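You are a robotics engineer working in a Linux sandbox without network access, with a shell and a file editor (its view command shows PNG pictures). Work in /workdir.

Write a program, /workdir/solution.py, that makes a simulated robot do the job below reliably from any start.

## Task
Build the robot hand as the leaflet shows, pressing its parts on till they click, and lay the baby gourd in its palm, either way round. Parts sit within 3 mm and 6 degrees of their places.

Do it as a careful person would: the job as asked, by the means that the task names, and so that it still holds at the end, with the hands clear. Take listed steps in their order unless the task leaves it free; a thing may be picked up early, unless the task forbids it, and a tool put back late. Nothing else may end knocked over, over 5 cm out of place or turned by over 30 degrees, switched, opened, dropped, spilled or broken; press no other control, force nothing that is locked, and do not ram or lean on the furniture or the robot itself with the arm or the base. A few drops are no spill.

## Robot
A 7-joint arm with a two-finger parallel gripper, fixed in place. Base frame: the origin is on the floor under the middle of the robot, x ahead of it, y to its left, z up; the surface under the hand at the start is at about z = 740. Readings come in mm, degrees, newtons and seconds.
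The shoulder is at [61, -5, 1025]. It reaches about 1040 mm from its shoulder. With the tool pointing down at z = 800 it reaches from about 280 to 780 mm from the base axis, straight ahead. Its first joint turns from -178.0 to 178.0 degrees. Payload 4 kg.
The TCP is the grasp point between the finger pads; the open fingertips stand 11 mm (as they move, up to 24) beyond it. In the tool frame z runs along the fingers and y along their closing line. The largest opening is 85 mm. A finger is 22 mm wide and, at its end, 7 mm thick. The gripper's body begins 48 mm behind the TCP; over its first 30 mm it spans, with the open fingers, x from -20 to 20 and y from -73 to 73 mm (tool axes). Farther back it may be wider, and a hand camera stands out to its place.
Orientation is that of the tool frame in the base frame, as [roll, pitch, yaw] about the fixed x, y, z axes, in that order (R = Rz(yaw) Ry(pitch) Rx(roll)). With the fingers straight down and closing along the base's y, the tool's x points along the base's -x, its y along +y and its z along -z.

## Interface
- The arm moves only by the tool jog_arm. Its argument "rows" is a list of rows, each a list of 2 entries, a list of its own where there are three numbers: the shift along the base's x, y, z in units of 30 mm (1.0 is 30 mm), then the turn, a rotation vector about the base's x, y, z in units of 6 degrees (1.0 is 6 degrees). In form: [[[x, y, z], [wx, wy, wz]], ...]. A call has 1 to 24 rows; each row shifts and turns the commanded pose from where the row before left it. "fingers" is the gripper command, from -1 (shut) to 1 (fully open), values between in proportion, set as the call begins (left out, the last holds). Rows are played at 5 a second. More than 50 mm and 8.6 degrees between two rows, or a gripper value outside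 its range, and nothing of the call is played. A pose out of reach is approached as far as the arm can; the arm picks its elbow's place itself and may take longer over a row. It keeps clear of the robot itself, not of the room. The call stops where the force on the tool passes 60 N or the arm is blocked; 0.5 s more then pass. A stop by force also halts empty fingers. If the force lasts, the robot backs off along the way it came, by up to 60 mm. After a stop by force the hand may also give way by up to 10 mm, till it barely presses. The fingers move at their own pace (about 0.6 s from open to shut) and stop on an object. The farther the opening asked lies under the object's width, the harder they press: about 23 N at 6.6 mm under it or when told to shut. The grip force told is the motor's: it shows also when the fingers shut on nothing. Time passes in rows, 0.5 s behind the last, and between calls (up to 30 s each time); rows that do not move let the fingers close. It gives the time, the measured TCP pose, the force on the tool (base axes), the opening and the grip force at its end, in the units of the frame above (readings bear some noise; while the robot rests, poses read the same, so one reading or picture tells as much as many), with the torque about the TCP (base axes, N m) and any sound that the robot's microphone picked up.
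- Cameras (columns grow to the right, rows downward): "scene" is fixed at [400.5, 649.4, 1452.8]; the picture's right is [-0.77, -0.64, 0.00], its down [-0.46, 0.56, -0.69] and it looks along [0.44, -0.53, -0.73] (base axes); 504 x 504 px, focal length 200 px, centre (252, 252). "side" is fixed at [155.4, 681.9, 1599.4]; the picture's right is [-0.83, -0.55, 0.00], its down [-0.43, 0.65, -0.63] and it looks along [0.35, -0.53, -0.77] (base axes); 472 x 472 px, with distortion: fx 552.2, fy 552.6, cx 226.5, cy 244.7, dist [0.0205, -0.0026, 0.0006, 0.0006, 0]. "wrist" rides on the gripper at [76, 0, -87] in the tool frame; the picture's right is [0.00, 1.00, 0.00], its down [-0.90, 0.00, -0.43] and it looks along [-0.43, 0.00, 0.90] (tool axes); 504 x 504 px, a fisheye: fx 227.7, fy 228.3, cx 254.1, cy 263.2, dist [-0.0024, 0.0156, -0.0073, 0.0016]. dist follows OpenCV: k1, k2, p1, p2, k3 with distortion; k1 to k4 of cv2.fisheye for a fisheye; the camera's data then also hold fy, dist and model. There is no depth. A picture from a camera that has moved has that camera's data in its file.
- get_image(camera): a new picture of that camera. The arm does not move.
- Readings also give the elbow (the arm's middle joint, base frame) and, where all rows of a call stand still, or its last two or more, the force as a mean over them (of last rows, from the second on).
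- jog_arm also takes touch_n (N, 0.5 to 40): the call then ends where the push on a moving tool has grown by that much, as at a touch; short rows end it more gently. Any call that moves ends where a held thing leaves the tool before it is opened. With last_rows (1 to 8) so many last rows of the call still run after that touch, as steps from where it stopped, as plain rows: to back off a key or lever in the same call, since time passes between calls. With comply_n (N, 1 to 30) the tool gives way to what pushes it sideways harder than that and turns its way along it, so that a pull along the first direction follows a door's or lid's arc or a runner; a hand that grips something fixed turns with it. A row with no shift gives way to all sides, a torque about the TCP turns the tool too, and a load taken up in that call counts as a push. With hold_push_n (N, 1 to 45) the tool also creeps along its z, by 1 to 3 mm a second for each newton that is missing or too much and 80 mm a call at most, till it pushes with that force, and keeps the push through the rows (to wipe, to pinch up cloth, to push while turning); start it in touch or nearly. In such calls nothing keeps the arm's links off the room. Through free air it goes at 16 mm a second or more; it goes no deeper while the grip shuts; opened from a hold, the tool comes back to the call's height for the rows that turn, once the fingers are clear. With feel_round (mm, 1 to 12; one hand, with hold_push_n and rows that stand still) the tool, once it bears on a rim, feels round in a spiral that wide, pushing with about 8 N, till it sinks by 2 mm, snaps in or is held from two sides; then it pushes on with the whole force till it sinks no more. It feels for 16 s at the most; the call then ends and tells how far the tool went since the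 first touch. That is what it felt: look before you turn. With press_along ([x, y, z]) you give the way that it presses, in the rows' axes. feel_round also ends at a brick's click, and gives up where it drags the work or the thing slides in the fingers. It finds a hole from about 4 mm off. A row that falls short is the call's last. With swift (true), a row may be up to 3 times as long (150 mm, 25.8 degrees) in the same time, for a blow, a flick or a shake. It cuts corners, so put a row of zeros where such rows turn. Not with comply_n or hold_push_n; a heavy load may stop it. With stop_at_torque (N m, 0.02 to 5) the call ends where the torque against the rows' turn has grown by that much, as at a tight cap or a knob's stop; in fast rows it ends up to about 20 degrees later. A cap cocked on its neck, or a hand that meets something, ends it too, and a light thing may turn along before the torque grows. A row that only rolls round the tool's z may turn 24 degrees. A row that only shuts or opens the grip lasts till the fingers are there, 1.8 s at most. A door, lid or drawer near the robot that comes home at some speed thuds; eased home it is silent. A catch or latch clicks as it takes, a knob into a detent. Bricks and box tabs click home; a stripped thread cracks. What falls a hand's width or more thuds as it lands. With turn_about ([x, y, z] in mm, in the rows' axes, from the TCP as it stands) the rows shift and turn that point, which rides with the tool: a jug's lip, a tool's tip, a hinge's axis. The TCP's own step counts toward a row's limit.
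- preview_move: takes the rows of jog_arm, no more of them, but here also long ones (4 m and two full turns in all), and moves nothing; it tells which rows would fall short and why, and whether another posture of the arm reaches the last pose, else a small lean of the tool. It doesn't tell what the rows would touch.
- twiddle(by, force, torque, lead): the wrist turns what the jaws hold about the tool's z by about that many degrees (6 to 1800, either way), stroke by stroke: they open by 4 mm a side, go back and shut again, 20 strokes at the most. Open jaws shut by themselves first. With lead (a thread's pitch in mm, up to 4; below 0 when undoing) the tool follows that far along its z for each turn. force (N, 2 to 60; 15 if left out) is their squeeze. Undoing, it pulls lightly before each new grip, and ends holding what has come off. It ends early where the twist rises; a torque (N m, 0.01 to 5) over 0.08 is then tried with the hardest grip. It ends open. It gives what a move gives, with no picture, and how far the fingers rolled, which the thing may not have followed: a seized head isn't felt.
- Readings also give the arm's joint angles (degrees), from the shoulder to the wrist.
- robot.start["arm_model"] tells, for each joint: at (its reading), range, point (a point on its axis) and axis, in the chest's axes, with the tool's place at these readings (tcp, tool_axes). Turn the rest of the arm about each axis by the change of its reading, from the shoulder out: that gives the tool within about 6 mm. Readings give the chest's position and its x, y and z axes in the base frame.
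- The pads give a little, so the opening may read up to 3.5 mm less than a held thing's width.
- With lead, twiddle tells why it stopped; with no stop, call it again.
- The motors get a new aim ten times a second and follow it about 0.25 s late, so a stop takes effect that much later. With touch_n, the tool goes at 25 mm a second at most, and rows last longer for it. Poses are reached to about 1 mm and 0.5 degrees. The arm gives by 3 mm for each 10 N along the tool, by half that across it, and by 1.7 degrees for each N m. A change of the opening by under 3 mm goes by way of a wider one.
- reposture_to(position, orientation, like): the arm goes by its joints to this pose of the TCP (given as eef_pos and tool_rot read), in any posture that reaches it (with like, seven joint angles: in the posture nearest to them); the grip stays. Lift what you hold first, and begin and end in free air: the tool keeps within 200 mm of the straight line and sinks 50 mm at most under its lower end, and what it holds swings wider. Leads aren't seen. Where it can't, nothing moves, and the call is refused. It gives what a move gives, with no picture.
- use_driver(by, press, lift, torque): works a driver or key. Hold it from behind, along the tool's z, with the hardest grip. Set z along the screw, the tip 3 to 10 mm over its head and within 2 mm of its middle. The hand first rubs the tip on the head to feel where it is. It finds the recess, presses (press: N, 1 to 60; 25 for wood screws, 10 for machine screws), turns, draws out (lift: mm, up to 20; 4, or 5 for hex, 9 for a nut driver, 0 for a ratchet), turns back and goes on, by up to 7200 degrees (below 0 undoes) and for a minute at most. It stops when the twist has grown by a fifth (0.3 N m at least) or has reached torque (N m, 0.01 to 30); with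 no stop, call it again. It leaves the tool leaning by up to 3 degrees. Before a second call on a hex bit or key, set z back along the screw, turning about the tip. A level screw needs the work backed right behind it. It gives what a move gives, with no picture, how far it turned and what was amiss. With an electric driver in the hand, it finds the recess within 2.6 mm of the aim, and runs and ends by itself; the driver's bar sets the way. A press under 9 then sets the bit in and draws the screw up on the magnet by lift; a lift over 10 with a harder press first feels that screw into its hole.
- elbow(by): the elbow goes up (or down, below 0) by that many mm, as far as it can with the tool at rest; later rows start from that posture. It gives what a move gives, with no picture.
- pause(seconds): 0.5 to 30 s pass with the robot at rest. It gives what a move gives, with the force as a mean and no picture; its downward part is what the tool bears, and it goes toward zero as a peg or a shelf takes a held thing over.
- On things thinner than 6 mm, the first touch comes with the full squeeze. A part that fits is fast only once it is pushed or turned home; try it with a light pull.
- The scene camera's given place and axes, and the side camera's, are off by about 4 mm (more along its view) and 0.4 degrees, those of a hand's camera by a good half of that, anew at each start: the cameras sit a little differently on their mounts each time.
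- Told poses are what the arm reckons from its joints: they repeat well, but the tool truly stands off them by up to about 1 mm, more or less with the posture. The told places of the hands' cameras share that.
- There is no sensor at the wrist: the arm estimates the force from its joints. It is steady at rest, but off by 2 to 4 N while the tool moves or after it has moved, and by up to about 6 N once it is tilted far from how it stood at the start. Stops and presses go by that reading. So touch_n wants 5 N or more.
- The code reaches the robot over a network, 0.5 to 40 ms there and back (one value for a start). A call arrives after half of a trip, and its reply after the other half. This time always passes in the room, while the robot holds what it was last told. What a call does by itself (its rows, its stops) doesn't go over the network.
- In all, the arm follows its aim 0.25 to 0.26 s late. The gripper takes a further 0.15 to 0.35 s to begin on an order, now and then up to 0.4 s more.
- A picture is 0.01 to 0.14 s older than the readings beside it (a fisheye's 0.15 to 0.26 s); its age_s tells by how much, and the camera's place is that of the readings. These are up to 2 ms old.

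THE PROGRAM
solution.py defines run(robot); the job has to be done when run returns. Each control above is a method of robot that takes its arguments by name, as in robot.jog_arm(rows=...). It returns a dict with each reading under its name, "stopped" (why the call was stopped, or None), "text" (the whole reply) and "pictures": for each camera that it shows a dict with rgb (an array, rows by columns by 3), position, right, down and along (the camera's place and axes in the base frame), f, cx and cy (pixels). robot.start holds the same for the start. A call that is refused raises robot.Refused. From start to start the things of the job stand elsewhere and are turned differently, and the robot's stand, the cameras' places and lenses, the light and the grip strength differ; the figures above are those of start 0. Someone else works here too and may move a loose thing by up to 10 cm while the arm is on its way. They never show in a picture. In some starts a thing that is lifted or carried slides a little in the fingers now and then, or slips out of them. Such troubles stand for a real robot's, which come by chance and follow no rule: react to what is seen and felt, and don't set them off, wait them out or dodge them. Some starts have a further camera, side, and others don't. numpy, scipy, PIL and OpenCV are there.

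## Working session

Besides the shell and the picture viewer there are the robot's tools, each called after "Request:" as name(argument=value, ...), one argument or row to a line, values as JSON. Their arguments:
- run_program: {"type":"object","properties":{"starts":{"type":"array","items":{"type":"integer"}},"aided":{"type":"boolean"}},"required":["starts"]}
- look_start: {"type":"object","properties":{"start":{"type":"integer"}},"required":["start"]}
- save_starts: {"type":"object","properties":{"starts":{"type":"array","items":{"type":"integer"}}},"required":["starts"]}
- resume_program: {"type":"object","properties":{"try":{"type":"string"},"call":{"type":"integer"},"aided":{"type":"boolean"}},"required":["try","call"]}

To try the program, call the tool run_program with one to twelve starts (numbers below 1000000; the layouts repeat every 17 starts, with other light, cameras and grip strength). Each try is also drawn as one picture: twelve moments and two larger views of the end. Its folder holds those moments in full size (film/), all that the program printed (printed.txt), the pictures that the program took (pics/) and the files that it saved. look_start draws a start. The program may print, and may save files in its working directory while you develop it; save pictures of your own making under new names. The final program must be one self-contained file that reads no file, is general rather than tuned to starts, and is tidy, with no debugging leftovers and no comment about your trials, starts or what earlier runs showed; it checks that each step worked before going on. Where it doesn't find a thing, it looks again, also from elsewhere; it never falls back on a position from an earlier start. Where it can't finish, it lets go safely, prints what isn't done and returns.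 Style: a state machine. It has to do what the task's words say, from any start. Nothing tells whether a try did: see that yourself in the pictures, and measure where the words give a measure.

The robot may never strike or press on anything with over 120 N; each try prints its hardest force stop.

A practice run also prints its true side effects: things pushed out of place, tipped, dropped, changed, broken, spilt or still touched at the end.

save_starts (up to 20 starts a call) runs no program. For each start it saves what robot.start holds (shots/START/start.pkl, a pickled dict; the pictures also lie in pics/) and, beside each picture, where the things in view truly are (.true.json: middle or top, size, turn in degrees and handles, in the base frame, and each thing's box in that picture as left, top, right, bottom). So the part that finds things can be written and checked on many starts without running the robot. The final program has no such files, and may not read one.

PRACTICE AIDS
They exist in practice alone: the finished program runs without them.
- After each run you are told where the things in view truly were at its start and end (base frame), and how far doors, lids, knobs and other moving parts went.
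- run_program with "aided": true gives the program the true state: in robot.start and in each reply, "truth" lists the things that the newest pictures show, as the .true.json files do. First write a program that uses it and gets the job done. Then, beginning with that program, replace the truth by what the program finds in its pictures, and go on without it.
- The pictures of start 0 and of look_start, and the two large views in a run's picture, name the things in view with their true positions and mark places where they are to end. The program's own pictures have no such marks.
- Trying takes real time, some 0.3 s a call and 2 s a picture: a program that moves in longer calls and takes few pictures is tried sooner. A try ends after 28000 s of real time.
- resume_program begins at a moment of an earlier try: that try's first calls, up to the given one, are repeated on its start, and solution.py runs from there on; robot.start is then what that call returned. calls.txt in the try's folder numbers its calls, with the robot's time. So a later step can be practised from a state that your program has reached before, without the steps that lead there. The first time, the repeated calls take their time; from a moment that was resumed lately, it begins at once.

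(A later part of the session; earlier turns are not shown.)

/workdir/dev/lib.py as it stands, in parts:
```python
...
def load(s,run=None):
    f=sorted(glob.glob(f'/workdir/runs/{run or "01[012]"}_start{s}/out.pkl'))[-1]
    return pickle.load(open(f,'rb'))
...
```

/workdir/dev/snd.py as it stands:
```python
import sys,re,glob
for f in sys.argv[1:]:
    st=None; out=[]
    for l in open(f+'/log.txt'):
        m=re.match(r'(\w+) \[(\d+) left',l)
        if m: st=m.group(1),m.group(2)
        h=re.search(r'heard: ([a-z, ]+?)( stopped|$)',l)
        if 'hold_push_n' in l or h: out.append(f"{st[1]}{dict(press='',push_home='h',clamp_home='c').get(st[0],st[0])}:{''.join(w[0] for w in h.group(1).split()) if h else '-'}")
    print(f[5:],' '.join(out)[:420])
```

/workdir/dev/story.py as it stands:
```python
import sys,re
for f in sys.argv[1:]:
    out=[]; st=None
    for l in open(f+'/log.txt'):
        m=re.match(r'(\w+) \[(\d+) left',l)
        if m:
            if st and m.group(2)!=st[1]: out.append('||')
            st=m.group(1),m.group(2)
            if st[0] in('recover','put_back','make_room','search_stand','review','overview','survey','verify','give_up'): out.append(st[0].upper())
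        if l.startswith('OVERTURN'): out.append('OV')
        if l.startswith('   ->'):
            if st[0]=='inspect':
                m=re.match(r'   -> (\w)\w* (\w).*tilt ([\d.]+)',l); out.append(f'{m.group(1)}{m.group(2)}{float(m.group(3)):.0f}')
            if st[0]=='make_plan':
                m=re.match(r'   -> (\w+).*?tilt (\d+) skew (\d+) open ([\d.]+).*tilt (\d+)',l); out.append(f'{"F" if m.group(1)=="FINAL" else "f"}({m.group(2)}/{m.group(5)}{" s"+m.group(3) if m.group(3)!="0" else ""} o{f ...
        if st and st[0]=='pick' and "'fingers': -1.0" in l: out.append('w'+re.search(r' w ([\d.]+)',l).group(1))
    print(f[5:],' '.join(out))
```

```bash
cd /workdir; python3 dev/snd.py runs/034_* | cut -c1-330
```

```text
034_start42 20:s 19:s 18:- 17:s 16:s 15:s 14:s 13:sp 12:s 11:s 10:s 9h:s 8:s 7:s 6:s 5h:s 4:s 3:s 2:s 1firm_up:s
034_start43 20:s 19:s 18:- 17:s 16:s 15:s 14:s 13:sp 12:s 11:s 10:s 9h:s 8:s 7:s 6:s 5h:s 4:s 3:s 2:s 1firm_up:s
034_start44 20:s 19:s 18:- 17:s 16:s 15:s 14:s 13:sp 12:s 11:s 10:s 9h:s 8:s 7:s 6:s 5h:s 4:s 3:s 2:s 1firm_up:s
034_start45 20:s 19:s 18:- 17:s 16:s 15:s 14:s 13:sp 12:s 11:s 10:s 9h:s 8:s 7:s 6:s 5h:s 4:s 3:s 2:s 1firm_up:s
034_start46 20:s 19:s 18:- 17:s 16:s 15:s 14:s 13:sp 12:s 11:s 10:s 9h:s 8:s 7:s 6:s 5h:s 4:s 3:s 2:s 1firm_up:s
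034_start47 20:s 19:s 18:- 17:s 16:s 15:s 14:s 13:sp 12:s 11:s 10:s 9h:s 8:s 7:s 6:s 5h:s 4:s 3:s 2:s 1firm_up:s
034_start48 20:s 19:s 18:- 17:s 16:s 15:s 14:s 13:sp 12:s 11:s 10:s 9h:s 8:s 7:s 6:s 5h:s 4:s 3:s 2:s 1firm_up:s
034_start49 20:s 19:s 18:- 17:s 16:s 15:s 14:s 13:sp 12:s 11:s 10:s 9h:s 8:s 7:s 6:s 5h:s 4:s 3:s 2:s 1firm_up:s
034_start50 20:s 19:s 18:- 17:s 16:s 15:s 14:s 13:sp 12:s 11:s 10:s 9h:s 8:s 7:s 6:s 5h:s 4:s 3:s 2:s 1firm_up:s
```

```bash
cd /workdir && cp -r src src_good_034 && ls runs/034_start48/film | tail -4; python3 -c "
from PIL import Image
im=Image.open('runs/034_start48/film.png'); print(im.size)"; python3 dev/story.py runs/034_start4[78] | sed 's/ F([^)]*) w[0-9.]*//g' | cut -c1-900
```

```text
08_771s.png
09_951s.png
10_1113s.png
11_1242s.png
(1280, 1000)
034_start47 OVERVIEW SURVEY db8 f(11/10 o32) w17.9 db0 || pc0 || pp0 VERIFY || tm90 f(10/10 o44) tm91 tm91 f(31/60 s28 o60) w37.6 tm0 || fm0 || fm0 RECOVER fm90 f(33/60 s14 o46) w24.3 fm0 || fm0 || tl0 || fl0 || fl3 f(7/10 o38) w23.9 fl0 || fl0 || tu0 || fu0 || fu0 || fu24 f(24/10 o38) w23.9 fu0 || tt0 f(20/20 o44) w30.0 tt0 || ft0 || ft0 || ft0 f(20/20 o38) w23.9 ft0 || bg2 VERIFY ||
034_start48 OVERVIEW SURVEY db0 || pc7 f(6/10 o26) w12.1 pc0 RECOVER SURVEY pc0 || pp10 f(20/30 o58) w43.9 pp0 VERIFY || tm0 || fm0 PUT_BACK fm0 || fm0 || fm0 || tl0 || fl0 RECOVER fl0 || fl0 || fl89 f(39/51 o39) w23.9 RECOVER SEARCH_STAND f(49/41 s28 o55) w23.6 fl0 || tu0 || fu0 || fu0 || fu0 || tt0 || ft0 || ft0 || ft0 || bg2 VERIFY ||
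```

View /workdir/runs/034_start48/film.png

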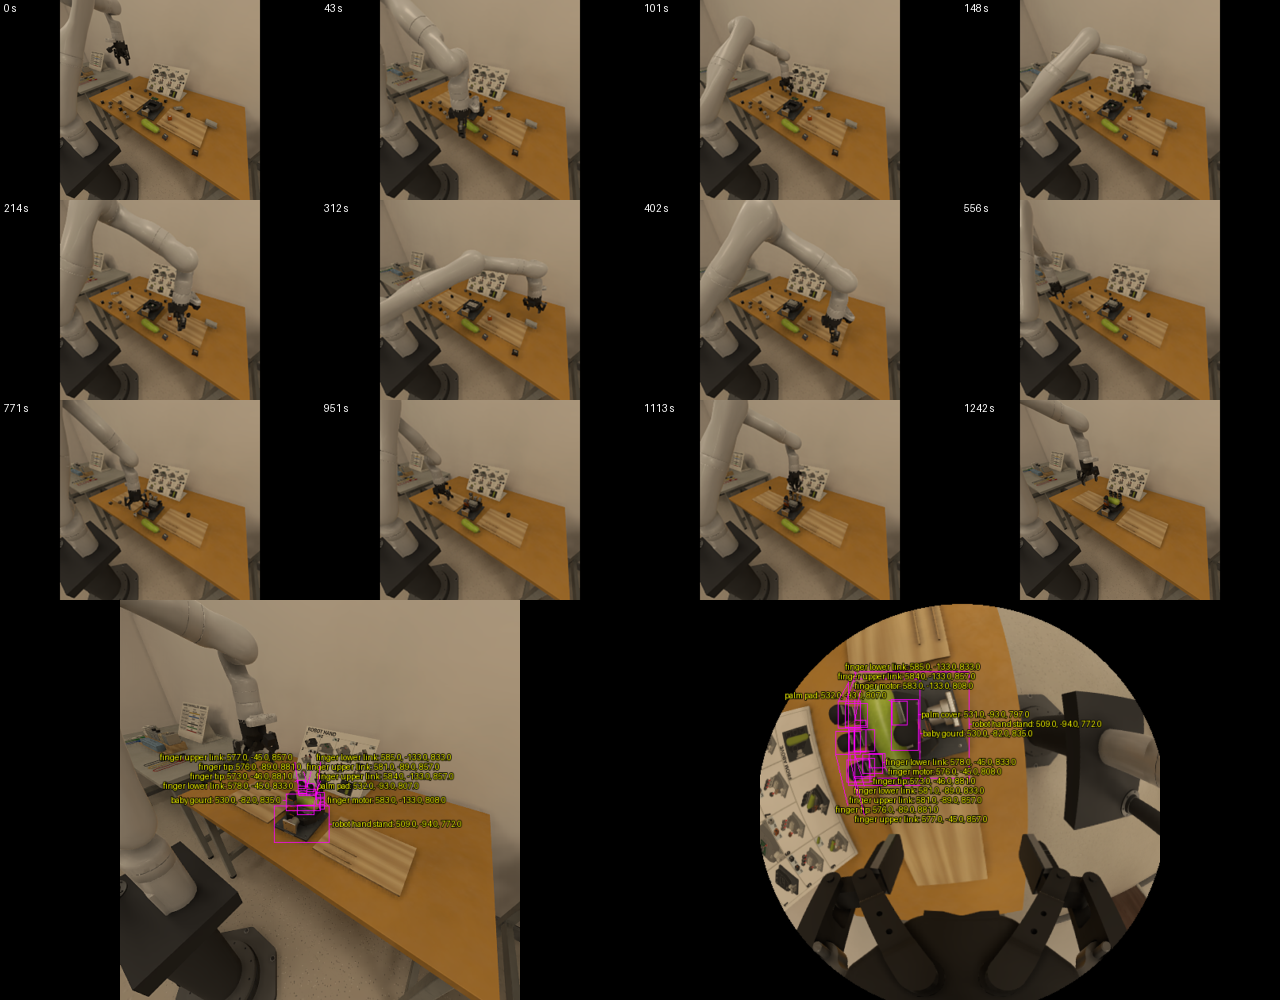

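```bash
cd /workdir && f=$(ls shots/1/pics/*wrist*.true.json 2>/dev/null | head -1); [ -z "$f" ] && f=$(find shots/1 -name "*.true.json" | head -1); python3 - <<EOF
import json,glob
for f in glob.glob('/workdir/shots/1/**/*.true.json',recursive=True):
    d=json.load(open(f)); L=d if isinstance(d,list) else d.get('things',d)
    for t in L:
        if 'gourd' in str(t): print(t)
EOF
ls *.png dev/*.png /tmp/*leaf* 2>/dev/null | head -30; ls runs | head -12
```

```text
{'name': 'baby gourd', 'centre': [548.0, -216.0, 772.0], 'size': [158.0, 52.0, 49.0], 'yaw': -90.0, 'tilt': 3, 'foot_top_z': [744.0, 801.0], 'box': [246, 243, 337, 275]}
{'name': 'baby gourd', 'centre': [548.0, -216.0, 772.0], 'size': [158.0, 52.0, 49.0], 'yaw': -90.0, 'tilt': 3, 'foot_top_z': [744.0, 801.0], 'box': [233, 150, 270, 188]}
{'name': 'baby gourd', 'centre': [548.0, -216.0, 772.0], 'size': [158.0, 52.0, 49.0], 'yaw': -90.0, 'tilt': 3, 'foot_top_z': [744.0, 801.0], 'box': [292, 212, 314, 239]}
002_start0
003_start0
004_start0
005_start0
006_start0
007_start0
008_start0
010_start4
010_start9
011_start1
011_start10
011_start11
```

```bash
cd /workdir && ls runs/00[2-4]_start0/pics | grep -c png; python3 - <<'EOF'
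import glob,cv2,numpy as np
fs=sorted(glob.glob('runs/00[23]_start0/pics/*wrist*.png'))[:24]
ims=[cv2.putText(cv2.resize(cv2.imread(f),(160,160)),f[5:8]+f.split('/')[-1][:3],(2,14),0,.5,(0,255,255),1) for f in fs]
ims+=[np.zeros((160,160,3),np.uint8)]*(-len(ims)%6)
cv2.imwrite('/tmp/m.png',np.vstack([np.hstack(ims[i:i+6]) for i in range(0,len(ims),6)]))
EOF
```

```text
177
```

View /tmp/m.png

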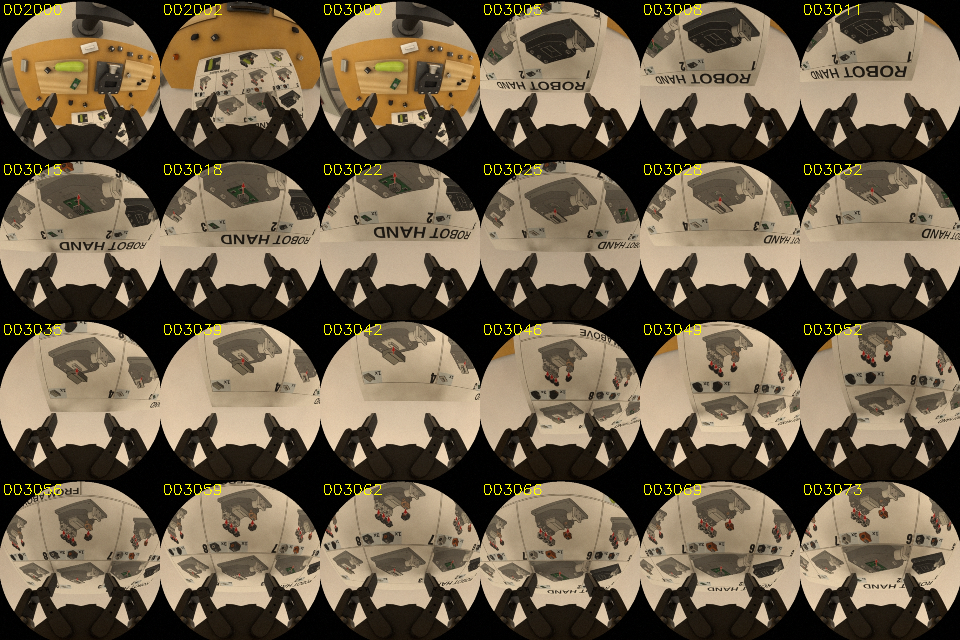

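```bash
cd /workdir && python3 - <<'EOF'
import glob,cv2,numpy as np
fs=sorted(glob.glob('runs/003_start0/pics/*wrist*.png'))[22:46]
ims=[cv2.putText(cv2.resize(cv2.imread(f)[:330],(160,105)),f.split('/')[-1][:3],(2,14),0,.5,(0,255,255),1) for f in fs]
ims+=[np.zeros((105,160,3),np.uint8)]*(-len(ims)%6)
cv2.imwrite('/tmp/m.png',np.vstack([np.hstack(ims[i:i+6]) for i in range(0,len(ims),6)]))
EOF
ls /tmp/*.png | head -40 | tr '\n' ' '
```

```text
/tmp/a.png /tmp/m.png /tmp/o.png 
```

View /tmp/m.png

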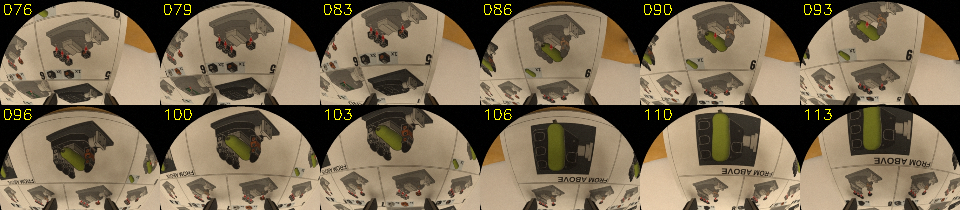

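```bash
cd /workdir && python3 - <<'EOF'
import glob,cv2,json,numpy as np
f=glob.glob('runs/003_start0/pics/106*wrist*.png')[0]; im=cv2.imread(f); j=json.load(open(f[:-4]+'.json')); print({k:j[k] for k in j if k in('f','fy','cx','cy','dist','along','right','down')})
K=np.array([[j['f'],0,j['cx']],[0,j['fy'],j['cy']],[0,0,1]]); D=np.array(j['dist'])
R=cv2.Rodrigues(np.array([-0.55,0,0.]))[0]; P=np.array([[520,0,350],[0,520,330],[0,0,1.]])
m=cv2.fisheye.initUndistortRectifyMap(K,D,R,P,(700,660),cv2.CV_32FC1)
o=cv2.remap(im,*m,cv2.INTER_CUBIC); o=(255*(o/255.)**.6).astype(np.uint8); cv2.imwrite('/tmp/m.png',o)
EOF
```

```text
{'right': [-0.1335, 0.991, 0.0008], 'down': [-0.1846, -0.0257, 0.9825], 'along': [0.9738, 0.131, 0.1864], 'f': 227.7, 'cx': 254.1, 'cy': 263.2, 'fy': 228.3, 'dist': [-0.0024, 0.0156, -0.0073, 0.0016]}
```

View /tmp/m.png

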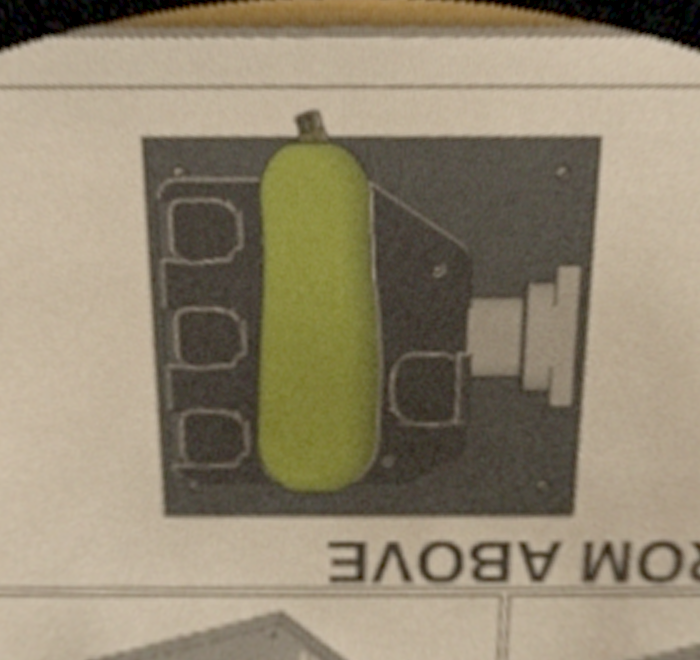

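Request:
run_program(
  starts=[34,52,36,37,38,39,40,41],
)

```text
start 34: the program ran to its end; ended at 1048 s after 592 calls; force stops 0; side effects: none; picture: runs/035_start34/film.png
truly, at the start (base frame, mm): robot hand stand middle [514.0, 60.0, 772.0], turned -91.0 degrees; palm pad middle [423.0, -465.0, 751.0], turned 159.0 degrees; baby gourd middle [448.0, -166.0, 772.0], turned -90.0 degrees; driver board middle [554.0, -135.0, 757.0], turned -32.0 degrees; palm cover middle [354.0, -60.0, 749.0], turned 107.0 degrees; finger motor middle [491.0, 505.0, 756.0], turned -151.0 degrees; finger lower link middle [487.0, 187.0, 765.0], turned -142.0 degrees; finger upper link middle [362.0, 276.0, 755.0], turned -76.0 degrees; finger tip middle [643.0, 271.0, 756.0], turned 94.0 degrees; finger motor middle [350.0, 57.0, 756.0], turned 139.0 degrees; finger lower link middle [769.0, 341.0, 756.0], turned -15.0 degrees; finger upper link middle [342.0, 109.0, 755.0], turned -8.0 degrees; finger tip middle [548.0, 313.0, 765.0], turned -91.0 degrees; finger motor middle [711.0, -74.0, 756.0], turned -149.0 degrees; finger lower link middle [348.0, 389.0, 756.0], turned 68.0 degrees; finger upper link middle [361.0, 183.0, 755.0], turned -175.0 degrees
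truly, at the end (base frame, mm): robot hand stand middle [514.0, 60.0, 772.0], turned -91.0 degrees; palm pad middle [536.0, 59.0, 807.0], turned -92.0 degrees; baby gourd middle [536.0, 70.0, 835.0], turned 88.0 degrees; driver board middle [536.0, 59.0, 779.0], turned 89.0 degrees; palm cover middle [536.0, 59.0, 797.0], turned -91.0 degrees; finger motor middle [583.0, 14.0, 808.0], turned 89.0 degrees; finger lower link middle [587.0, 102.0, 833.0], turned -91.0 degrees; finger upper link middle [585.0, 14.0, 857.0], turned -91.0 degrees; finger tip middle [582.0, 102.0, 881.0], turned -92.0 degrees; finger motor middle [584.0, 58.0, 808.0], turned 88.0 degrees; finger lower link middle [586.0, 58.0, 833.0], turned -91.0 degrees; finger upper link middle [586.0, 58.0, 857.0], turned -91.0 degrees; finger tip middle [581.0, 58.0, 881.0], turned -91.0 degrees; finger motor middle [585.0, 102.0, 808.0], turned -92.0 degrees; finger lower link middle [585.0, 14.0, 833.0], turned -92.0 degrees; finger upper link middle [586.0, 102.0, 857.0], turned -91.0 degrees
The hand is built and holds the gourd.
left 0 real 867 cpu 93

start 52: the program ran to its end; ended at 1448 s after 815 calls; force stops 0; side effects: none; picture: runs/035_start52/film.png
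truly, at the start (base frame, mm): robot hand stand middle [594.0, -18.0, 772.0], turned -89.0 degrees; palm pad middle [835.0, -360.0, 751.0], turned -19.0 degrees; baby gourd middle [548.0, -216.0, 772.0], turned -90.0 degrees; driver board middle [730.0, -299.0, 757.0], turned -30.0 degrees; palm cover middle [531.0, -477.0, 749.0], turned 97.0 degrees; finger motor middle [759.0, 253.0, 756.0], turned -86.0 degrees; finger lower link middle [464.0, 47.0, 756.0], turned 120.0 degrees; finger upper link middle [831.0, 172.0, 755.0], turned 105.0 degrees; finger tip middle [734.0, 31.0, 756.0], turned 63.0 degrees; finger motor middle [552.0, 178.0, 765.0], turned 6.0 degrees; finger lower link middle [551.0, 224.0, 765.0], turned 105.0 degrees; finger upper link middle [572.0, 308.0, 764.0], turned 43.0 degrees; finger tip middle [536.0, 425.0, 760.0], turned 106.0 degrees; finger motor middle [785.0, 64.0, 756.0], turned 61.0 degrees; finger lower link middle [766.0, -222.0, 756.0], turned 45.0 degrees; finger upper link middle [713.0, 220.0, 753.0], turned 59.0 degrees
truly, at the end (base frame, mm): robot hand stand middle [594.0, -18.0, 772.0], turned -89.0 degrees; palm pad middle [616.0, -18.0, 807.0], turned -89.0 degrees; baby gourd middle [616.0, -7.0, 835.0], turned 91.0 degrees; driver board middle [616.0, -18.0, 779.0], turned -89.0 degrees; palm cover middle [616.0, -18.0, 797.0], turned -89.0 degrees; finger motor middle [664.0, -17.0, 808.0], turned -89.0 degrees; finger lower link middle [666.0, 27.0, 833.0], turned -89.0 degrees; finger upper link middle [665.0, 27.0, 857.0], turned -89.0 degrees; finger tip middle [661.0, 27.0, 881.0], turned -89.0 degrees; finger motor middle [665.0, -61.0, 808.0], turned -89.0 degrees; finger lower link middle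 [667.0, -61.0, 833.0], turned -89.0 degrees; finger upper link middle [666.0, -17.0, 857.0], turned -89.0 degrees; finger tip middle [662.0, -61.0, 881.0], turned -89.0 degrees; finger motor middle [664.0, 27.0, 808.0], turned 90.0 degrees; finger lower link middle [666.0, -17.0, 833.0], turned -89.0 degrees; finger upper link middle [666.0, -61.0, 857.0], turned -90.0 degrees
The hand is built and holds the gourd.
left 0 real 1154 cpu 158

start 36: the program ran to its end; ended at 1155 s after 633 calls; force stops 0; side effects: none; picture: runs/035_start36/film.png
truly, at the start (base frame, mm): robot hand stand middle [518.0, 50.0, 772.0], turned -90.0 degrees; palm pad middle [424.0, -326.0, 759.0], turned -148.0 degrees; baby gourd middle [383.0, -154.0, 763.0], turned -102.0 degrees; driver board middle [540.0, -139.0, 757.0], turned -115.0 degrees; palm cover middle [679.0, -208.0, 751.0], turned 131.0 degrees; finger motor middle [442.0, 511.0, 756.0], turned 172.0 degrees; finger lower link middle [572.0, 523.0, 756.0], turned 17.0 degrees; finger upper link middle [800.0, 250.0, 755.0], turned 7.0 degrees; finger tip middle [736.0, 326.0, 756.0], turned 17.0 degrees; finger motor middle [384.0, 26.0, 756.0], turned 97.0 degrees; finger lower link middle [541.0, 264.0, 765.0], turned -77.0 degrees; finger upper link middle [342.0, 371.0, 755.0], turned 46.0 degrees; finger tip middle [645.0, 115.0, 756.0], turned 73.0 degrees; finger motor middle [360.0, 222.0, 756.0], turned -163.0 degrees; finger lower link middle [442.0, 444.0, 765.0], turned 91.0 degrees; finger upper link middle [444.0, 328.0, 764.0], turned -62.0 degrees
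truly, at the end (base frame, mm): robot hand stand middle [518.0, 50.0, 772.0], turned -90.0 degrees; palm pad middle [540.0, 50.0, 807.0], turned 90.0 degrees; baby gourd middle [540.0, 61.0, 835.0], turned 90.0 degrees; driver board middle [540.0, 50.0, 779.0], turned -90.0 degrees; palm cover middle [540.0, 50.0, 797.0], turned -90.0 degrees; finger motor middle [588.0, 6.0, 808.0], turned 90.0 degrees; finger lower link middle [590.0, 6.0, 833.0], turned -90.0 degrees; finger upper link middle [590.0, 94.0, 857.0], turned -90.0 degrees; finger tip middle [585.0, 50.0, 881.0], turned -90.0 degrees; finger motor middle [588.0, 94.0, 808.0], turned 90.0 degrees; finger lower link middle [590.0, 94.0, 833.0], turned -90.0 degrees; finger upper link middle [590.0, 6.0, 857.0], turned -90.0 degrees; finger tip middle [585.0, 94.0, 881.0], turned -89.0 degrees; finger motor middle [588.0, 50.0, 808.0], turned 90.0 degrees; finger lower link middle [590.0, 50.0, 833.0], turned -90.0 degrees; finger upper link middle [590.0, 50.0, 857.0], turned -90.0 degrees
The hand is built and holds the gourd.
left 0 real 954 cpu 119

start 37: the program ran to its end; ended at 1310 s after 736 calls; force stops 0; side effects: none; picture: runs/035_start37/film.png
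truly, at the start (base frame, mm): robot hand stand middle [469.0, 7.0, 772.0], turned -89.0 degrees; palm pad middle [407.0, -327.0, 760.0], turned -93.0 degrees; baby gourd middle [314.0, -257.0, 763.0], turned 75.0 degrees; driver board middle [309.0, 29.0, 748.0], turned -41.0 degrees; palm cover middle [517.0, -344.0, 758.0], turned 149.0 degrees; finger motor middle [678.0, 334.0, 756.0], turned -9.0 degrees; finger lower link middle [592.0, 55.0, 756.0], turned -10.0 degrees; finger upper link middle [285.0, 323.0, 755.0], turned 178.0 degrees; finger tip middle [360.0, 228.0, 765.0], turned 22.0 degrees; finger motor middle [468.0, 428.0, 765.0], turned -93.0 degrees; finger lower link middle [595.0, 207.0, 752.0], turned -1.0 degrees; finger upper link middle [602.0, 422.0, 752.0], turned -158.0 degrees; finger tip middle [630.0, 162.0, 756.0], turned 99.0 degrees; finger motor middle [303.0, -75.0, 756.0], turned -110.0 degrees; finger lower link middle [627.0, -59.0, 756.0], turned 60.0 degrees; finger upper link middle [573.0, 153.0, 760.0], turned 38.0 degrees
truly, at the end (base frame, mm): robot hand stand middle [469.0, 7.0, 772.0], turned -89.0 degrees; palm pad middle [491.0, 7.0, 807.0], turned 91.0 degrees; baby gourd middle [491.0, -4.0, 834.0], turned -91.0 degrees; driver board middle [491.0, 7.0, 779.0], turned -90.0 degrees; palm cover middle [491.0, 7.0, 797.0], turned -90.0 degrees; finger motor middle [539.0, 7.0, 808.0], turned -89.0 degrees; finger lower link middle [541.0, 51.0, 833.0], turned -90.0 degrees; finger upper link middle [540.0, 51.0, 857.0], turned -90.0 degrees; finger tip middle [537.0, -37.0, 881.0], turned -90.0 degrees; finger motor middle [540.0, -37.0, 808.0], turned -90.0 degrees; finger lower link middle [542.0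, -37.0, 833.0], turned -90.0 degrees; finger upper link middle [541.0, -37.0, 857.0], turned -90.0 degrees; finger tip middle [536.0, 51.0, 881.0], turned -90.0 degrees; finger motor middle [539.0, 51.0, 808.0], turned -89.0 degrees; finger lower link middle [541.0, 7.0, 833.0], turned -89.0 degrees; finger upper link middle [541.0, 7.0, 857.0], turned -90.0 degrees
Setback: stopped in row 9: the held thing left the tool; the commanded pose is now the measured one
Setback: stopped in row 8: the held thing left the tool; the commanded pose is now the measured one
The hand is built and holds the gourd.
left 0 real 1026 cpu 136

start 38: the program ran to its end; ended at 1164 s after 636 calls; force stops 0; side effects: none; picture: runs/035_start38/film.png
truly, at the start (base frame, mm): robot hand stand middle [524.0, -99.0, 772.0], turned -101.0 degrees; palm pad middle [701.0, -574.0, 751.0], turned -37.0 degrees; baby gourd middle [448.0, -316.0, 772.0], turned -90.0 degrees; driver board middle [582.0, -278.0, 757.0], turned 85.0 degrees; palm cover middle [349.0, -217.0, 749.0], turned 168.0 degrees; finger motor middle [687.0, 285.0, 756.0], turned -3.0 degrees; finger lower link middle [490.0, 254.0, 765.0], turned 77.0 degrees; finger upper link middle [388.0, 47.0, 752.0], turned 12.0 degrees; finger tip middle [744.0, 324.0, 756.0], turned -17.0 degrees; finger motor middle [358.0, 310.0, 756.0], turned 114.0 degrees; finger lower link middle [528.0, 410.0, 756.0], turned -5.0 degrees; finger upper link middle [728.0, 102.0, 755.0], turned -94.0 degrees; finger tip middle [675.0, -46.0, 756.0], turned 86.0 degrees; finger motor middle [368.0, -2.0, 756.0], turned 102.0 degrees; finger lower link middle [634.0, 195.0, 761.0], turned 87.0 degrees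; finger upper link middle [341.0, 167.0, 755.0], turned -82.0 degrees
truly, at the end (base frame, mm): robot hand stand middle [524.0, -99.0, 772.0], turned -101.0 degrees; palm pad middle [546.0, -104.0, 807.0], turned -102.0 degrees; baby gourd middle [544.0, -115.0, 835.0], turned -102.0 degrees; driver board middle [545.0, -103.0, 779.0], turned 79.0 degrees; palm cover middle [545.0, -103.0, 797.0], turned -102.0 degrees; finger motor middle [592.0, -113.0, 808.0], turned -102.0 degrees; finger lower link middle [603.0, -70.0, 833.0], turned -102.0 degrees; finger upper link middle [585.0, -156.0, 857.0], turned -102.0 degrees; finger tip middle [581.0, -155.0, 881.0], turned -101.0 degrees; finger motor middle [584.0, -156.0, 808.0], turned 78.0 degrees; finger lower link middle [594.0, -113.0, 833.0], turned -102.0 degrees; finger upper link middle [603.0, -70.0, 857.0], turned -102.0 degrees; finger tip middle [598.0, -69.0, 881.0], turned -101.0 degrees; finger motor middle [601.0, -70.0, 808.0], turned 78.0 degrees; finger lower link middle [586.0, -156.0, 833.0], turned -101.0 degrees; finger upper link middle [594.0, -113.0, 857.0], turned -101.0 degrees
The hand is built and holds the gourd.
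left 0 real 924 cpu 107

start 39: the program ran to its end; ended at 1099 s after 619 calls; force stops 0; side effects: none; picture: runs/035_start39/film.png
truly, at the start (base frame, mm): robot hand stand middle [481.0, 256.0, 772.0], turned -46.0 degrees; palm pad middle [733.0, -127.0, 756.0], turned 111.0 degrees; baby gourd middle [681.0, 274.0, 767.0], turned -134.0 degrees; driver board middle [378.0, 360.0, 757.0], turned 169.0 degrees; palm cover middle [775.0, 245.0, 749.0], turned 77.0 degrees; finger motor middle [398.0, 612.0, 756.0], turned 47.0 degrees; finger lower link middle [283.0, 376.0, 765.0], turned 177.0 degrees; finger upper link middle [172.0, 520.0, 764.0], turned 122.0 degrees; finger tip middle [519.0, 527.0, 756.0], turned -146.0 degrees; finger motor middle [246.0, 235.0, 756.0], turned -96.0 degrees; finger lower link middle [189.0, 460.0, 765.0], turned 161.0 degrees; finger upper link middle [364.0, 138.0, 755.0], turned -82.0 degrees; finger tip middle [559.0, 481.0, 756.0], turned 6.0 degrees; finger motor middle [192.0, 309.0, 756.0], turned 132.0 degrees; finger lower link middle [241.0, 500.0, 765.0], turned 59.0 degrees; finger upper link middle [597.0, 409.0, 755.0], turned 49.0 degrees
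truly, at the end (base frame, mm): robot hand stand middle [481.0, 256.0, 772.0], turned -46.0 degrees; palm pad middle [496.0, 271.0, 807.0], turned -46.0 degrees; baby gourd middle [505.0, 263.0, 834.0], turned -47.0 degrees; driver board middle [497.0, 271.0, 779.0], turned 134.0 degrees; palm cover middle [497.0, 271.0, 797.0], turned -47.0 degrees; finger motor middle [531.0, 304.0, 808.0], turned -47.0 degrees; finger lower link middle [502.0, 338.0, 833.0], turned -46.0 degrees; finger upper link middle [563.0, 274.0, 857.0], turned -46.0 degrees; finger tip middle [529.0, 302.0, 881.0], turned -46.0 degrees; finger motor middle [501.0, 336.0, 808.0], turned -46.0 degrees; finger lower link middle [563.0, 274.0, 833.0], turned -46.0 degrees; finger upper link middle [532.0, 305.0, 857.0], turned -46.0 degrees; finger tip middle [499.0, 334.0, 881.0], turned -47.0 degrees; finger motor middle [562.0, 272.0, 808.0], turned 134.0 degrees; finger lower link middle [533.0, 306.0, 833.0], turned -47.0 degrees; finger upper link middle [502.0, 337.0, 857.0], turned -47.0 degrees
Setback: the thumb lower link slipped out
The hand is built and holds the gourd.
left 0 real 877 cpu 102

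start 40: the program ran to its end; ended at 1119 s after 634 calls; force stops 0; side effects: none; picture: runs/035_start40/film.png
truly, at the start (base frame, mm): robot hand stand middle [468.0, 100.0, 772.0], turned -90.0 degrees; palm pad middle [514.0, -265.0, 760.0], turned -105.0 degrees; baby gourd middle [502.0, -120.0, 772.0], turned -104.0 degrees; driver board middle [632.0, -62.0, 757.0], turned 19.0 degrees; palm cover middle [565.0, -388.0, 751.0], turned 75.0 degrees; finger motor middle [669.0, 478.0, 756.0], turned -90.0 degrees; finger lower link middle [569.0, 239.0, 765.0], turned 82.0 degrees; finger upper link middle [604.0, 425.0, 752.0], turned 147.0 degrees; finger tip middle [551.0, 368.0, 765.0], turned -90.0 degrees; finger motor middle [336.0, 30.0, 756.0], turned 96.0 degrees; finger lower link middle [608.0, 179.0, 756.0], turned -169.0 degrees; finger upper link middle [293.0, 171.0, 755.0], turned 141.0 degrees; finger tip middle [300.0, 552.0, 756.0], turned 51.0 degrees; finger motor middle [283.0, 272.0, 756.0], turned -165.0 degrees; finger lower link middle [599.0, 96.0, 756.0], turned 136.0 degrees; finger upper link middle [331.0, 226.0, 755.0], turned -177.0 degrees
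truly, at the end (base frame, mm): robot hand stand middle [468.0, 100.0, 772.0], turned -90.0 degrees; palm pad middle [490.0, 99.0, 807.0], turned 90.0 degrees; baby gourd middle [490.0, 111.0, 835.0], turned 90.0 degrees; driver board middle [490.0, 100.0, 779.0], turned 90.0 degrees; palm cover middle [490.0, 100.0, 797.0], turned -90.0 degrees; finger motor middle [538.0, 56.0, 808.0], turned -90.0 degrees; finger lower link middle [540.0, 56.0, 833.0], turned -90.0 degrees; finger upper link middle [540.0, 56.0, 857.0], turned -90.0 degrees; finger tip middle [535.0, 144.0, 881.0], turned -91.0 degrees; finger motor middle [538.0, 144.0, 808.0], turned 90.0 degrees; finger lower link middle [540.0, 144.0, 833.0], turned -90.0 degrees; finger upper link middle [540.0, 100.0, 857.0], turned -90.0 degrees; finger tip middle [535.0, 56.0, 881.0], turned -90.0 degrees; finger motor middle [538.0, 100.0, 808.0], turned 90.0 degrees; finger lower link middle [540.0, 100.0, 833.0], turned -90.0 degrees; finger upper link middle [540.0, 144.0, 857.0], turned -89.0 degrees
Setback: the arm fell short of its goal
The hand is built and holds the gourd.
left 0 real 887 cpu 106

start 41: the program ran to its end; ended at 1174 s after 663 calls; force stops 0; side effects: none; picture: runs/035_start41/film.png
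truly, at the start (base frame, mm): robot hand stand middle [556.0, 4.0, 772.0], turned -92.0 degrees; palm pad middle [448.0, -460.0, 751.0], turned 150.0 degrees; baby gourd middle [420.0, -209.0, 763.0], turned 73.0 degrees; driver board middle [538.0, -146.0, 757.0], turned 153.0 degrees; palm cover middle [578.0, -466.0, 751.0], turned 127.0 degrees; finger motor middle [522.0, 463.0, 756.0], turned 37.0 degrees; finger lower link middle [791.0, 311.0, 756.0], turned -38.0 degrees; finger upper link middle [712.0, 177.0, 753.0], turned 68.0 degrees; finger tip middle [563.0, 524.0, 756.0], turned 173.0 degrees; finger motor middle [795.0, 145.0, 756.0], turned -39.0 degrees; finger lower link middle [710.0, 43.0, 756.0], turned 22.0 degrees; finger upper link middle [413.0, 269.0, 755.0], turned 79.0 degrees; finger tip middle [518.0, 242.0, 765.0], turned -69.0 degrees; finger motor middle [719.0, 236.0, 756.0], turned 127.0 degrees; finger lower link middle [418.0, 124.0, 756.0], turned -48.0 degrees; finger upper link middle [530.0, 161.0, 764.0], turned 13.0 degrees
truly, at the end (base frame, mm): robot hand stand middle [556.0, 4.0, 772.0], turned -92.0 degrees; palm pad middle [578.0, 4.0, 807.0], turned -92.0 degrees; baby gourd middle [579.0, 14.0, 835.0], turned 88.0 degrees; driver board middle [578.0, 3.0, 779.0], turned -92.0 degrees; palm cover middle [578.0, 3.0, 797.0], turned -92.0 degrees; finger motor middle [625.0, -43.0, 808.0], turned -92.0 degrees; finger lower link middle [627.0, -43.0, 833.0], turned -93.0 degrees; finger upper link middle [626.0, -43.0, 857.0], turned -92.0 degrees; finger tip middle [622.0, -43.0, 881.0], turned -92.0 degrees; finger motor middle [628.0, 45.0, 808.0], turned -92.0 degrees; finger lower link middle [630.0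, 45.0, 833.0], turned -92.0 degrees; finger upper link middle [628.0, 1.0, 857.0], turned -92.0 degrees; finger tip middle [625.0, 45.0, 881.0], turned -91.0 degrees; finger motor middle [626.0, 1.0, 808.0], turned 88.0 degrees; finger lower link middle [628.0, 1.0, 833.0], turned -92.0 degrees; finger upper link middle [630.0, 45.0, 857.0], turned -92.0 degrees
The hand is built and holds the gourd.
left 0 real 934 cpu 103
```

```bash
cd /workdir; python3 dev/snd.py runs/035_* | cut -c1-330
```

```text
035_start34 20:s 19:s 18:- 17:s 16:s 15:s 14:s 13:sp 12:s 11:s 10:s 9h:s 8:s 7:s 6:s 5h:s 4:s 3:s 2:s 1firm_up:s
035_start36 20:s 19:s 18:- 17:s 16:s 15:s 14:s 13:sp 12:s 11:s 10:s 9h:s 8:s 7:s 6:s 5h:s 4:s 3:s 2:s 1firm_up:s
035_start37 20:s 19:s 18:- 17:s 16:s 15:s 14:s 13:sp 12:s 11:s 10:s 9h:s 8:s 7:s 6:s 5h:s 4:s 3:s 2:s 1firm_up:s
035_start38 20:s 19:s 18:- 17:s 16:s 15:s 14:s 13:sp 12:s 11:s 10:s 9h:s 8:s 7:s 6:s 5h:s 4:s 3:s 2:s 1firm_up:s
035_start39 20:s 19:s 18:- 17:s 16:s 15:s 14:s 13:sp 12:s 11:s 10:s 9h:s 8:s 7:s 6:s 5h:s 4:s 3:s 2:s 1firm_up:s
035_start40 20:s 19:s 18:- 17:s 16:s 15:s 14:s 13:sp 12:s 11:s 10:s 9h:s 8:s 7:s 6:s 5h:s 4:s 3:s 2:s 1firm_up:s
035_start41 20:s 19:s 18:- 17:s 16:s 15:s 14:s 13:sp 12:s 11:s 10:s 9h:s 8:s 7:s 6:s 5h:s 4:s 3:s 2:s 1firm_up:s
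035_start52 20:s 19:s 18:- 17:s 16:s 15:s 14:s 13:sp 12:s 11:s 10:s 9h:s 8:s 7:s 6:s 5h:s 4:s 3:s 2:s 1firm_up:s
```

```bash
cd /workdir && cat > dev/odd.sh <<'EOF'
python3 /workdir/dev/story.py "$@" | sed -E 's/ F\([^)]*\) w[0-9.]*/ F/g; s/OVERVIEW SURVEY/||/; s/\|\| [a-z]{2}[02] F( VERIFY)? //g; s/\|\| ([a-z]{2})[0-9]+ f\([^)]*\) w[0-9.]* \1[02] F( VERIFY)? //g' | cut -c1-700
EOF
bash dev/odd.sh runs/034_* runs/035_*; grep -B4 -A3 "^recover" runs/035_start40/log.txt | cut -c1-220
```

```text
034_start42 ||
034_start43 || bg3 F VERIFY ||
034_start44 || fu108 f(2/6 s14 o54) w24.4 fu108 f(48/60 o38) w24.4 fu0 F || bg3 F VERIFY ||
034_start45 || fu90 f(1/0 s14 o39) w24.7 fu89 f(49/42 o39) w23.1 fu0 F || bg2 F(2/30 o60) bg4 F VERIFY ||
034_start46 || fm25 f(12/20 o38) fm29 f(7/30 o38) w24.5 fm0 F PUT_BACK ft0 F ||
034_start47 || tm90 f(10/10 o44) tm91 tm91 f(31/60 s28 o60) w37.6 tm0 F RECOVER fm90 f(33/60 s14 o46) w24.3 fm0 F ||
034_start48 RECOVER SURVEY pc0 F PUT_BACK fm0 F RECOVER fl0 F || fl89 f(39/51 o39) w23.9 RECOVER SEARCH_STAND f(49/41 s28 o55) w23.6 fl0 F ||
034_start49 ||
034_start50 PUT_BACK ft0 F PUT_BACK ft0 F ||
035_start34 ||
035_start36 ||
035_start37 RECOVER pc0 pc0 F RECOVER SURVEY fm91 f(31/60 o38) w24.0 fm0 F || fu87 f(3/0 o39) w24.8 fu88 f(38/51 o39) w23.5 fu0 F ||
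035_start38 PUT_BACK pc0 F || bg3 F VERIFY ||
035_start39 || tl0 f(32/32 o39) w23.9 RECOVER tl0 f(32/32 o39) w23.9 tl0 F || bg3 F VERIFY ||
035_start40 || fu102 f(32/52 o38) w33.5 RECOVER PUT_BACK fl0 F ||
035_start41 || pc3 F fl0 fl0 F || bg1 F VERIFY ||
035_start52 || SURVEY fm0 F PUT_BACK tt0 F PUT_BACK tt0 F ||
      #303 3  549.0 [594.4, 94.1, 803.1] [180.0, 31.9, 3.6] F [0.8, -0.8, -0.3] w 23.8 J [6, 73, -9, 32, 5, 107, -8]
set_down [11 left] t=549.0 real=494 cpu=67
      #304 24  550.4 [594.6, 94.1, 900.2] [179.9, 31.4, 3.6] F [1.2, -0.6, 0.7] w 23.8 J [7, 68, -9, 26, 4, 118, -8] out of reach, approached as far as the arm can: row 3 (row 3: joint 6 at its end (1 is at 
      #305 8  552.5 [561.5, 129.9, 864.8] [176.4, 9.4, -2.7] F [0.6, -0.9, 9.0] w 23.8 J [10, 45, -8, 74, 6, 71, -22]
recover [11 left] t=552.5 real=496 cpu=67
      #306 7  554.4 [559.7, 131.5, 899.5] [176.2, 9.7, -2.7] F [0.9, -0.4, -0.8] w 23.8 J [11, 43, -8, 71, 6, 76, -22]
put_back [11 left] t=554.4 real=497 cpu=67
set_down [11 left] t=554.4 real=497 cpu=67
```

```bash
cd /workdir && grep -B16 "^recover" runs/035_start40/log.txt | cut -c1-420 | sed -n '1,4p;13,16p'; sed -n 1,40p src/70_reach.py; grep -c "out of reach" runs/03[45]_*/log.txt | grep -v ":0"; for r in 034_start50 035_start52 035_start38 034_start46; do grep -B3 "^put_back" runs/$r/log.txt | grep "slip\|pic" | tr '\n' ' '; echo; done
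```

```text
      #295 6  534.6 [621.0, -37.0, 823.7] [-179.8, 0.0, 62.9] F [1.0, -0.7, -0.7] w 85.0 J [-17, 50, -25, 78, 22, 58, 51]
      #296 pic 87
   -> finger upper link [586.5  93.8 752.5] yaw -86.4 tilt 102.0 [('fu', 431, 0), ('fl', 393, 162), ('fu', 389, 91), ('fu', 365, 104), ('fu', 342, 88)] loose 11
make_plan [11 left] t=534.6 real=487 cpu=66
      #303 3  549.0 [594.4, 94.1, 803.1] [180.0, 31.9, 3.6] F [0.8, -0.8, -0.3] w 23.8 J [6, 73, -9, 32, 5, 107, -8]
set_down [11 left] t=549.0 real=494 cpu=67
      #304 24  550.4 [594.6, 94.1, 900.2] [179.9, 31.4, 3.6] F [1.2, -0.6, 0.7] w 23.8 J [7, 68, -9, 26, 4, 118, -8] out of reach, approached as far as the arm can: row 3 (row 3: joint 6 at its end (1 is at 
      #305 8  552.5 [561.5, 129.9, 864.8] [176.4, 9.4, -2.7] F [0.6, -0.9, 9.0] w 23.8 J [10, 45, -8, 74, 6, 71, -22]
# ---------------------------------------------------------------------------
# What the arm can reach, and ways between tool poses
# ---------------------------------------------------------------------------

SHOULDER = np.array([60.0, 0.0, 1025.0])
UPPER_ARM, FOREARM, WRIST_TO_TCP = 421.0, 314.4, 309.5
SHORTEST_SPAN, LONGEST_SPAN = 248.0, 724.0
FINGERS_DOWN = frame([0, -1, 0], -UP)


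def wrist_of(pose):
    return apply(pose, [0, 0, -WRIST_TO_TCP]) - SHOULDER


def wrist_angles(pose):
    """With the elbow up: the wrist's bend downward, its whole bend, and the last joint's angle."""
    wrist = wrist_of(pose)
    span, outward = np.linalg.norm(wrist), unit(wrist * (1, 1, 0))
    corner = np.arccos(np.clip((span ** 2 + FOREARM ** 2 - UPPER_ARM ** 2) / (2 * span * FOREARM), -1, 1))
    pitch = np.arcsin(wrist[2] / span) - corner
    forearm = np.cos(pitch) * outward + np.sin(pitch) * UP
    left = np.array([-outward[1], outward[0], 0])
    hinge = np.cross(forearm, pose[:3, 2])
    downward = np.degrees(np.arctan2(hinge @ left, forearm @ pose[:3, 2]))
    hinge = hinge * np.sign(downward) + 0.1 * left
    spin = np.degrees(np.arctan2(hinge @ pose[:3, 0], -hinge @ pose[:3, 1]))
    return downward, angle_between(forearm, pose[:3, 2]), spin


def strain(pose):
    """How awkward a tool pose is for the arm: 0 at ease, infinite out of reach."""
    span = np.linalg.norm(wrist_of(pose))
    if not SHORTEST_SPAN < span < LONGEST_SPAN:
        return np.inf
    downward, bend, spin = wrist_angles(pose)
    if downward < -12 or bend > 112 or abs(spin) > 172:
        return np.inf
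    return (max(0, span - 690) / 30 + max(0, 25 - bend) / 15 + max(0, bend - 100) / 12
            + max(0, 8 - downward) / 3 + max(0, abs(spin) - 110) / 50)

runs/035_start40/log.txt:1
      #528 pic 137    -> slip [ 6.1 23.3]       #550 pic 143    -> slip [ 7.4 23.9] 
      #618 pic 170    -> slip [5.2 8.8]       #638 pic 176    -> slip [4.9 9. ] 
      #86 pic 34    -> slip [ 6.2 13.6] 
      #568 pic 147    -> slip [ 6.4 21.2] 
```

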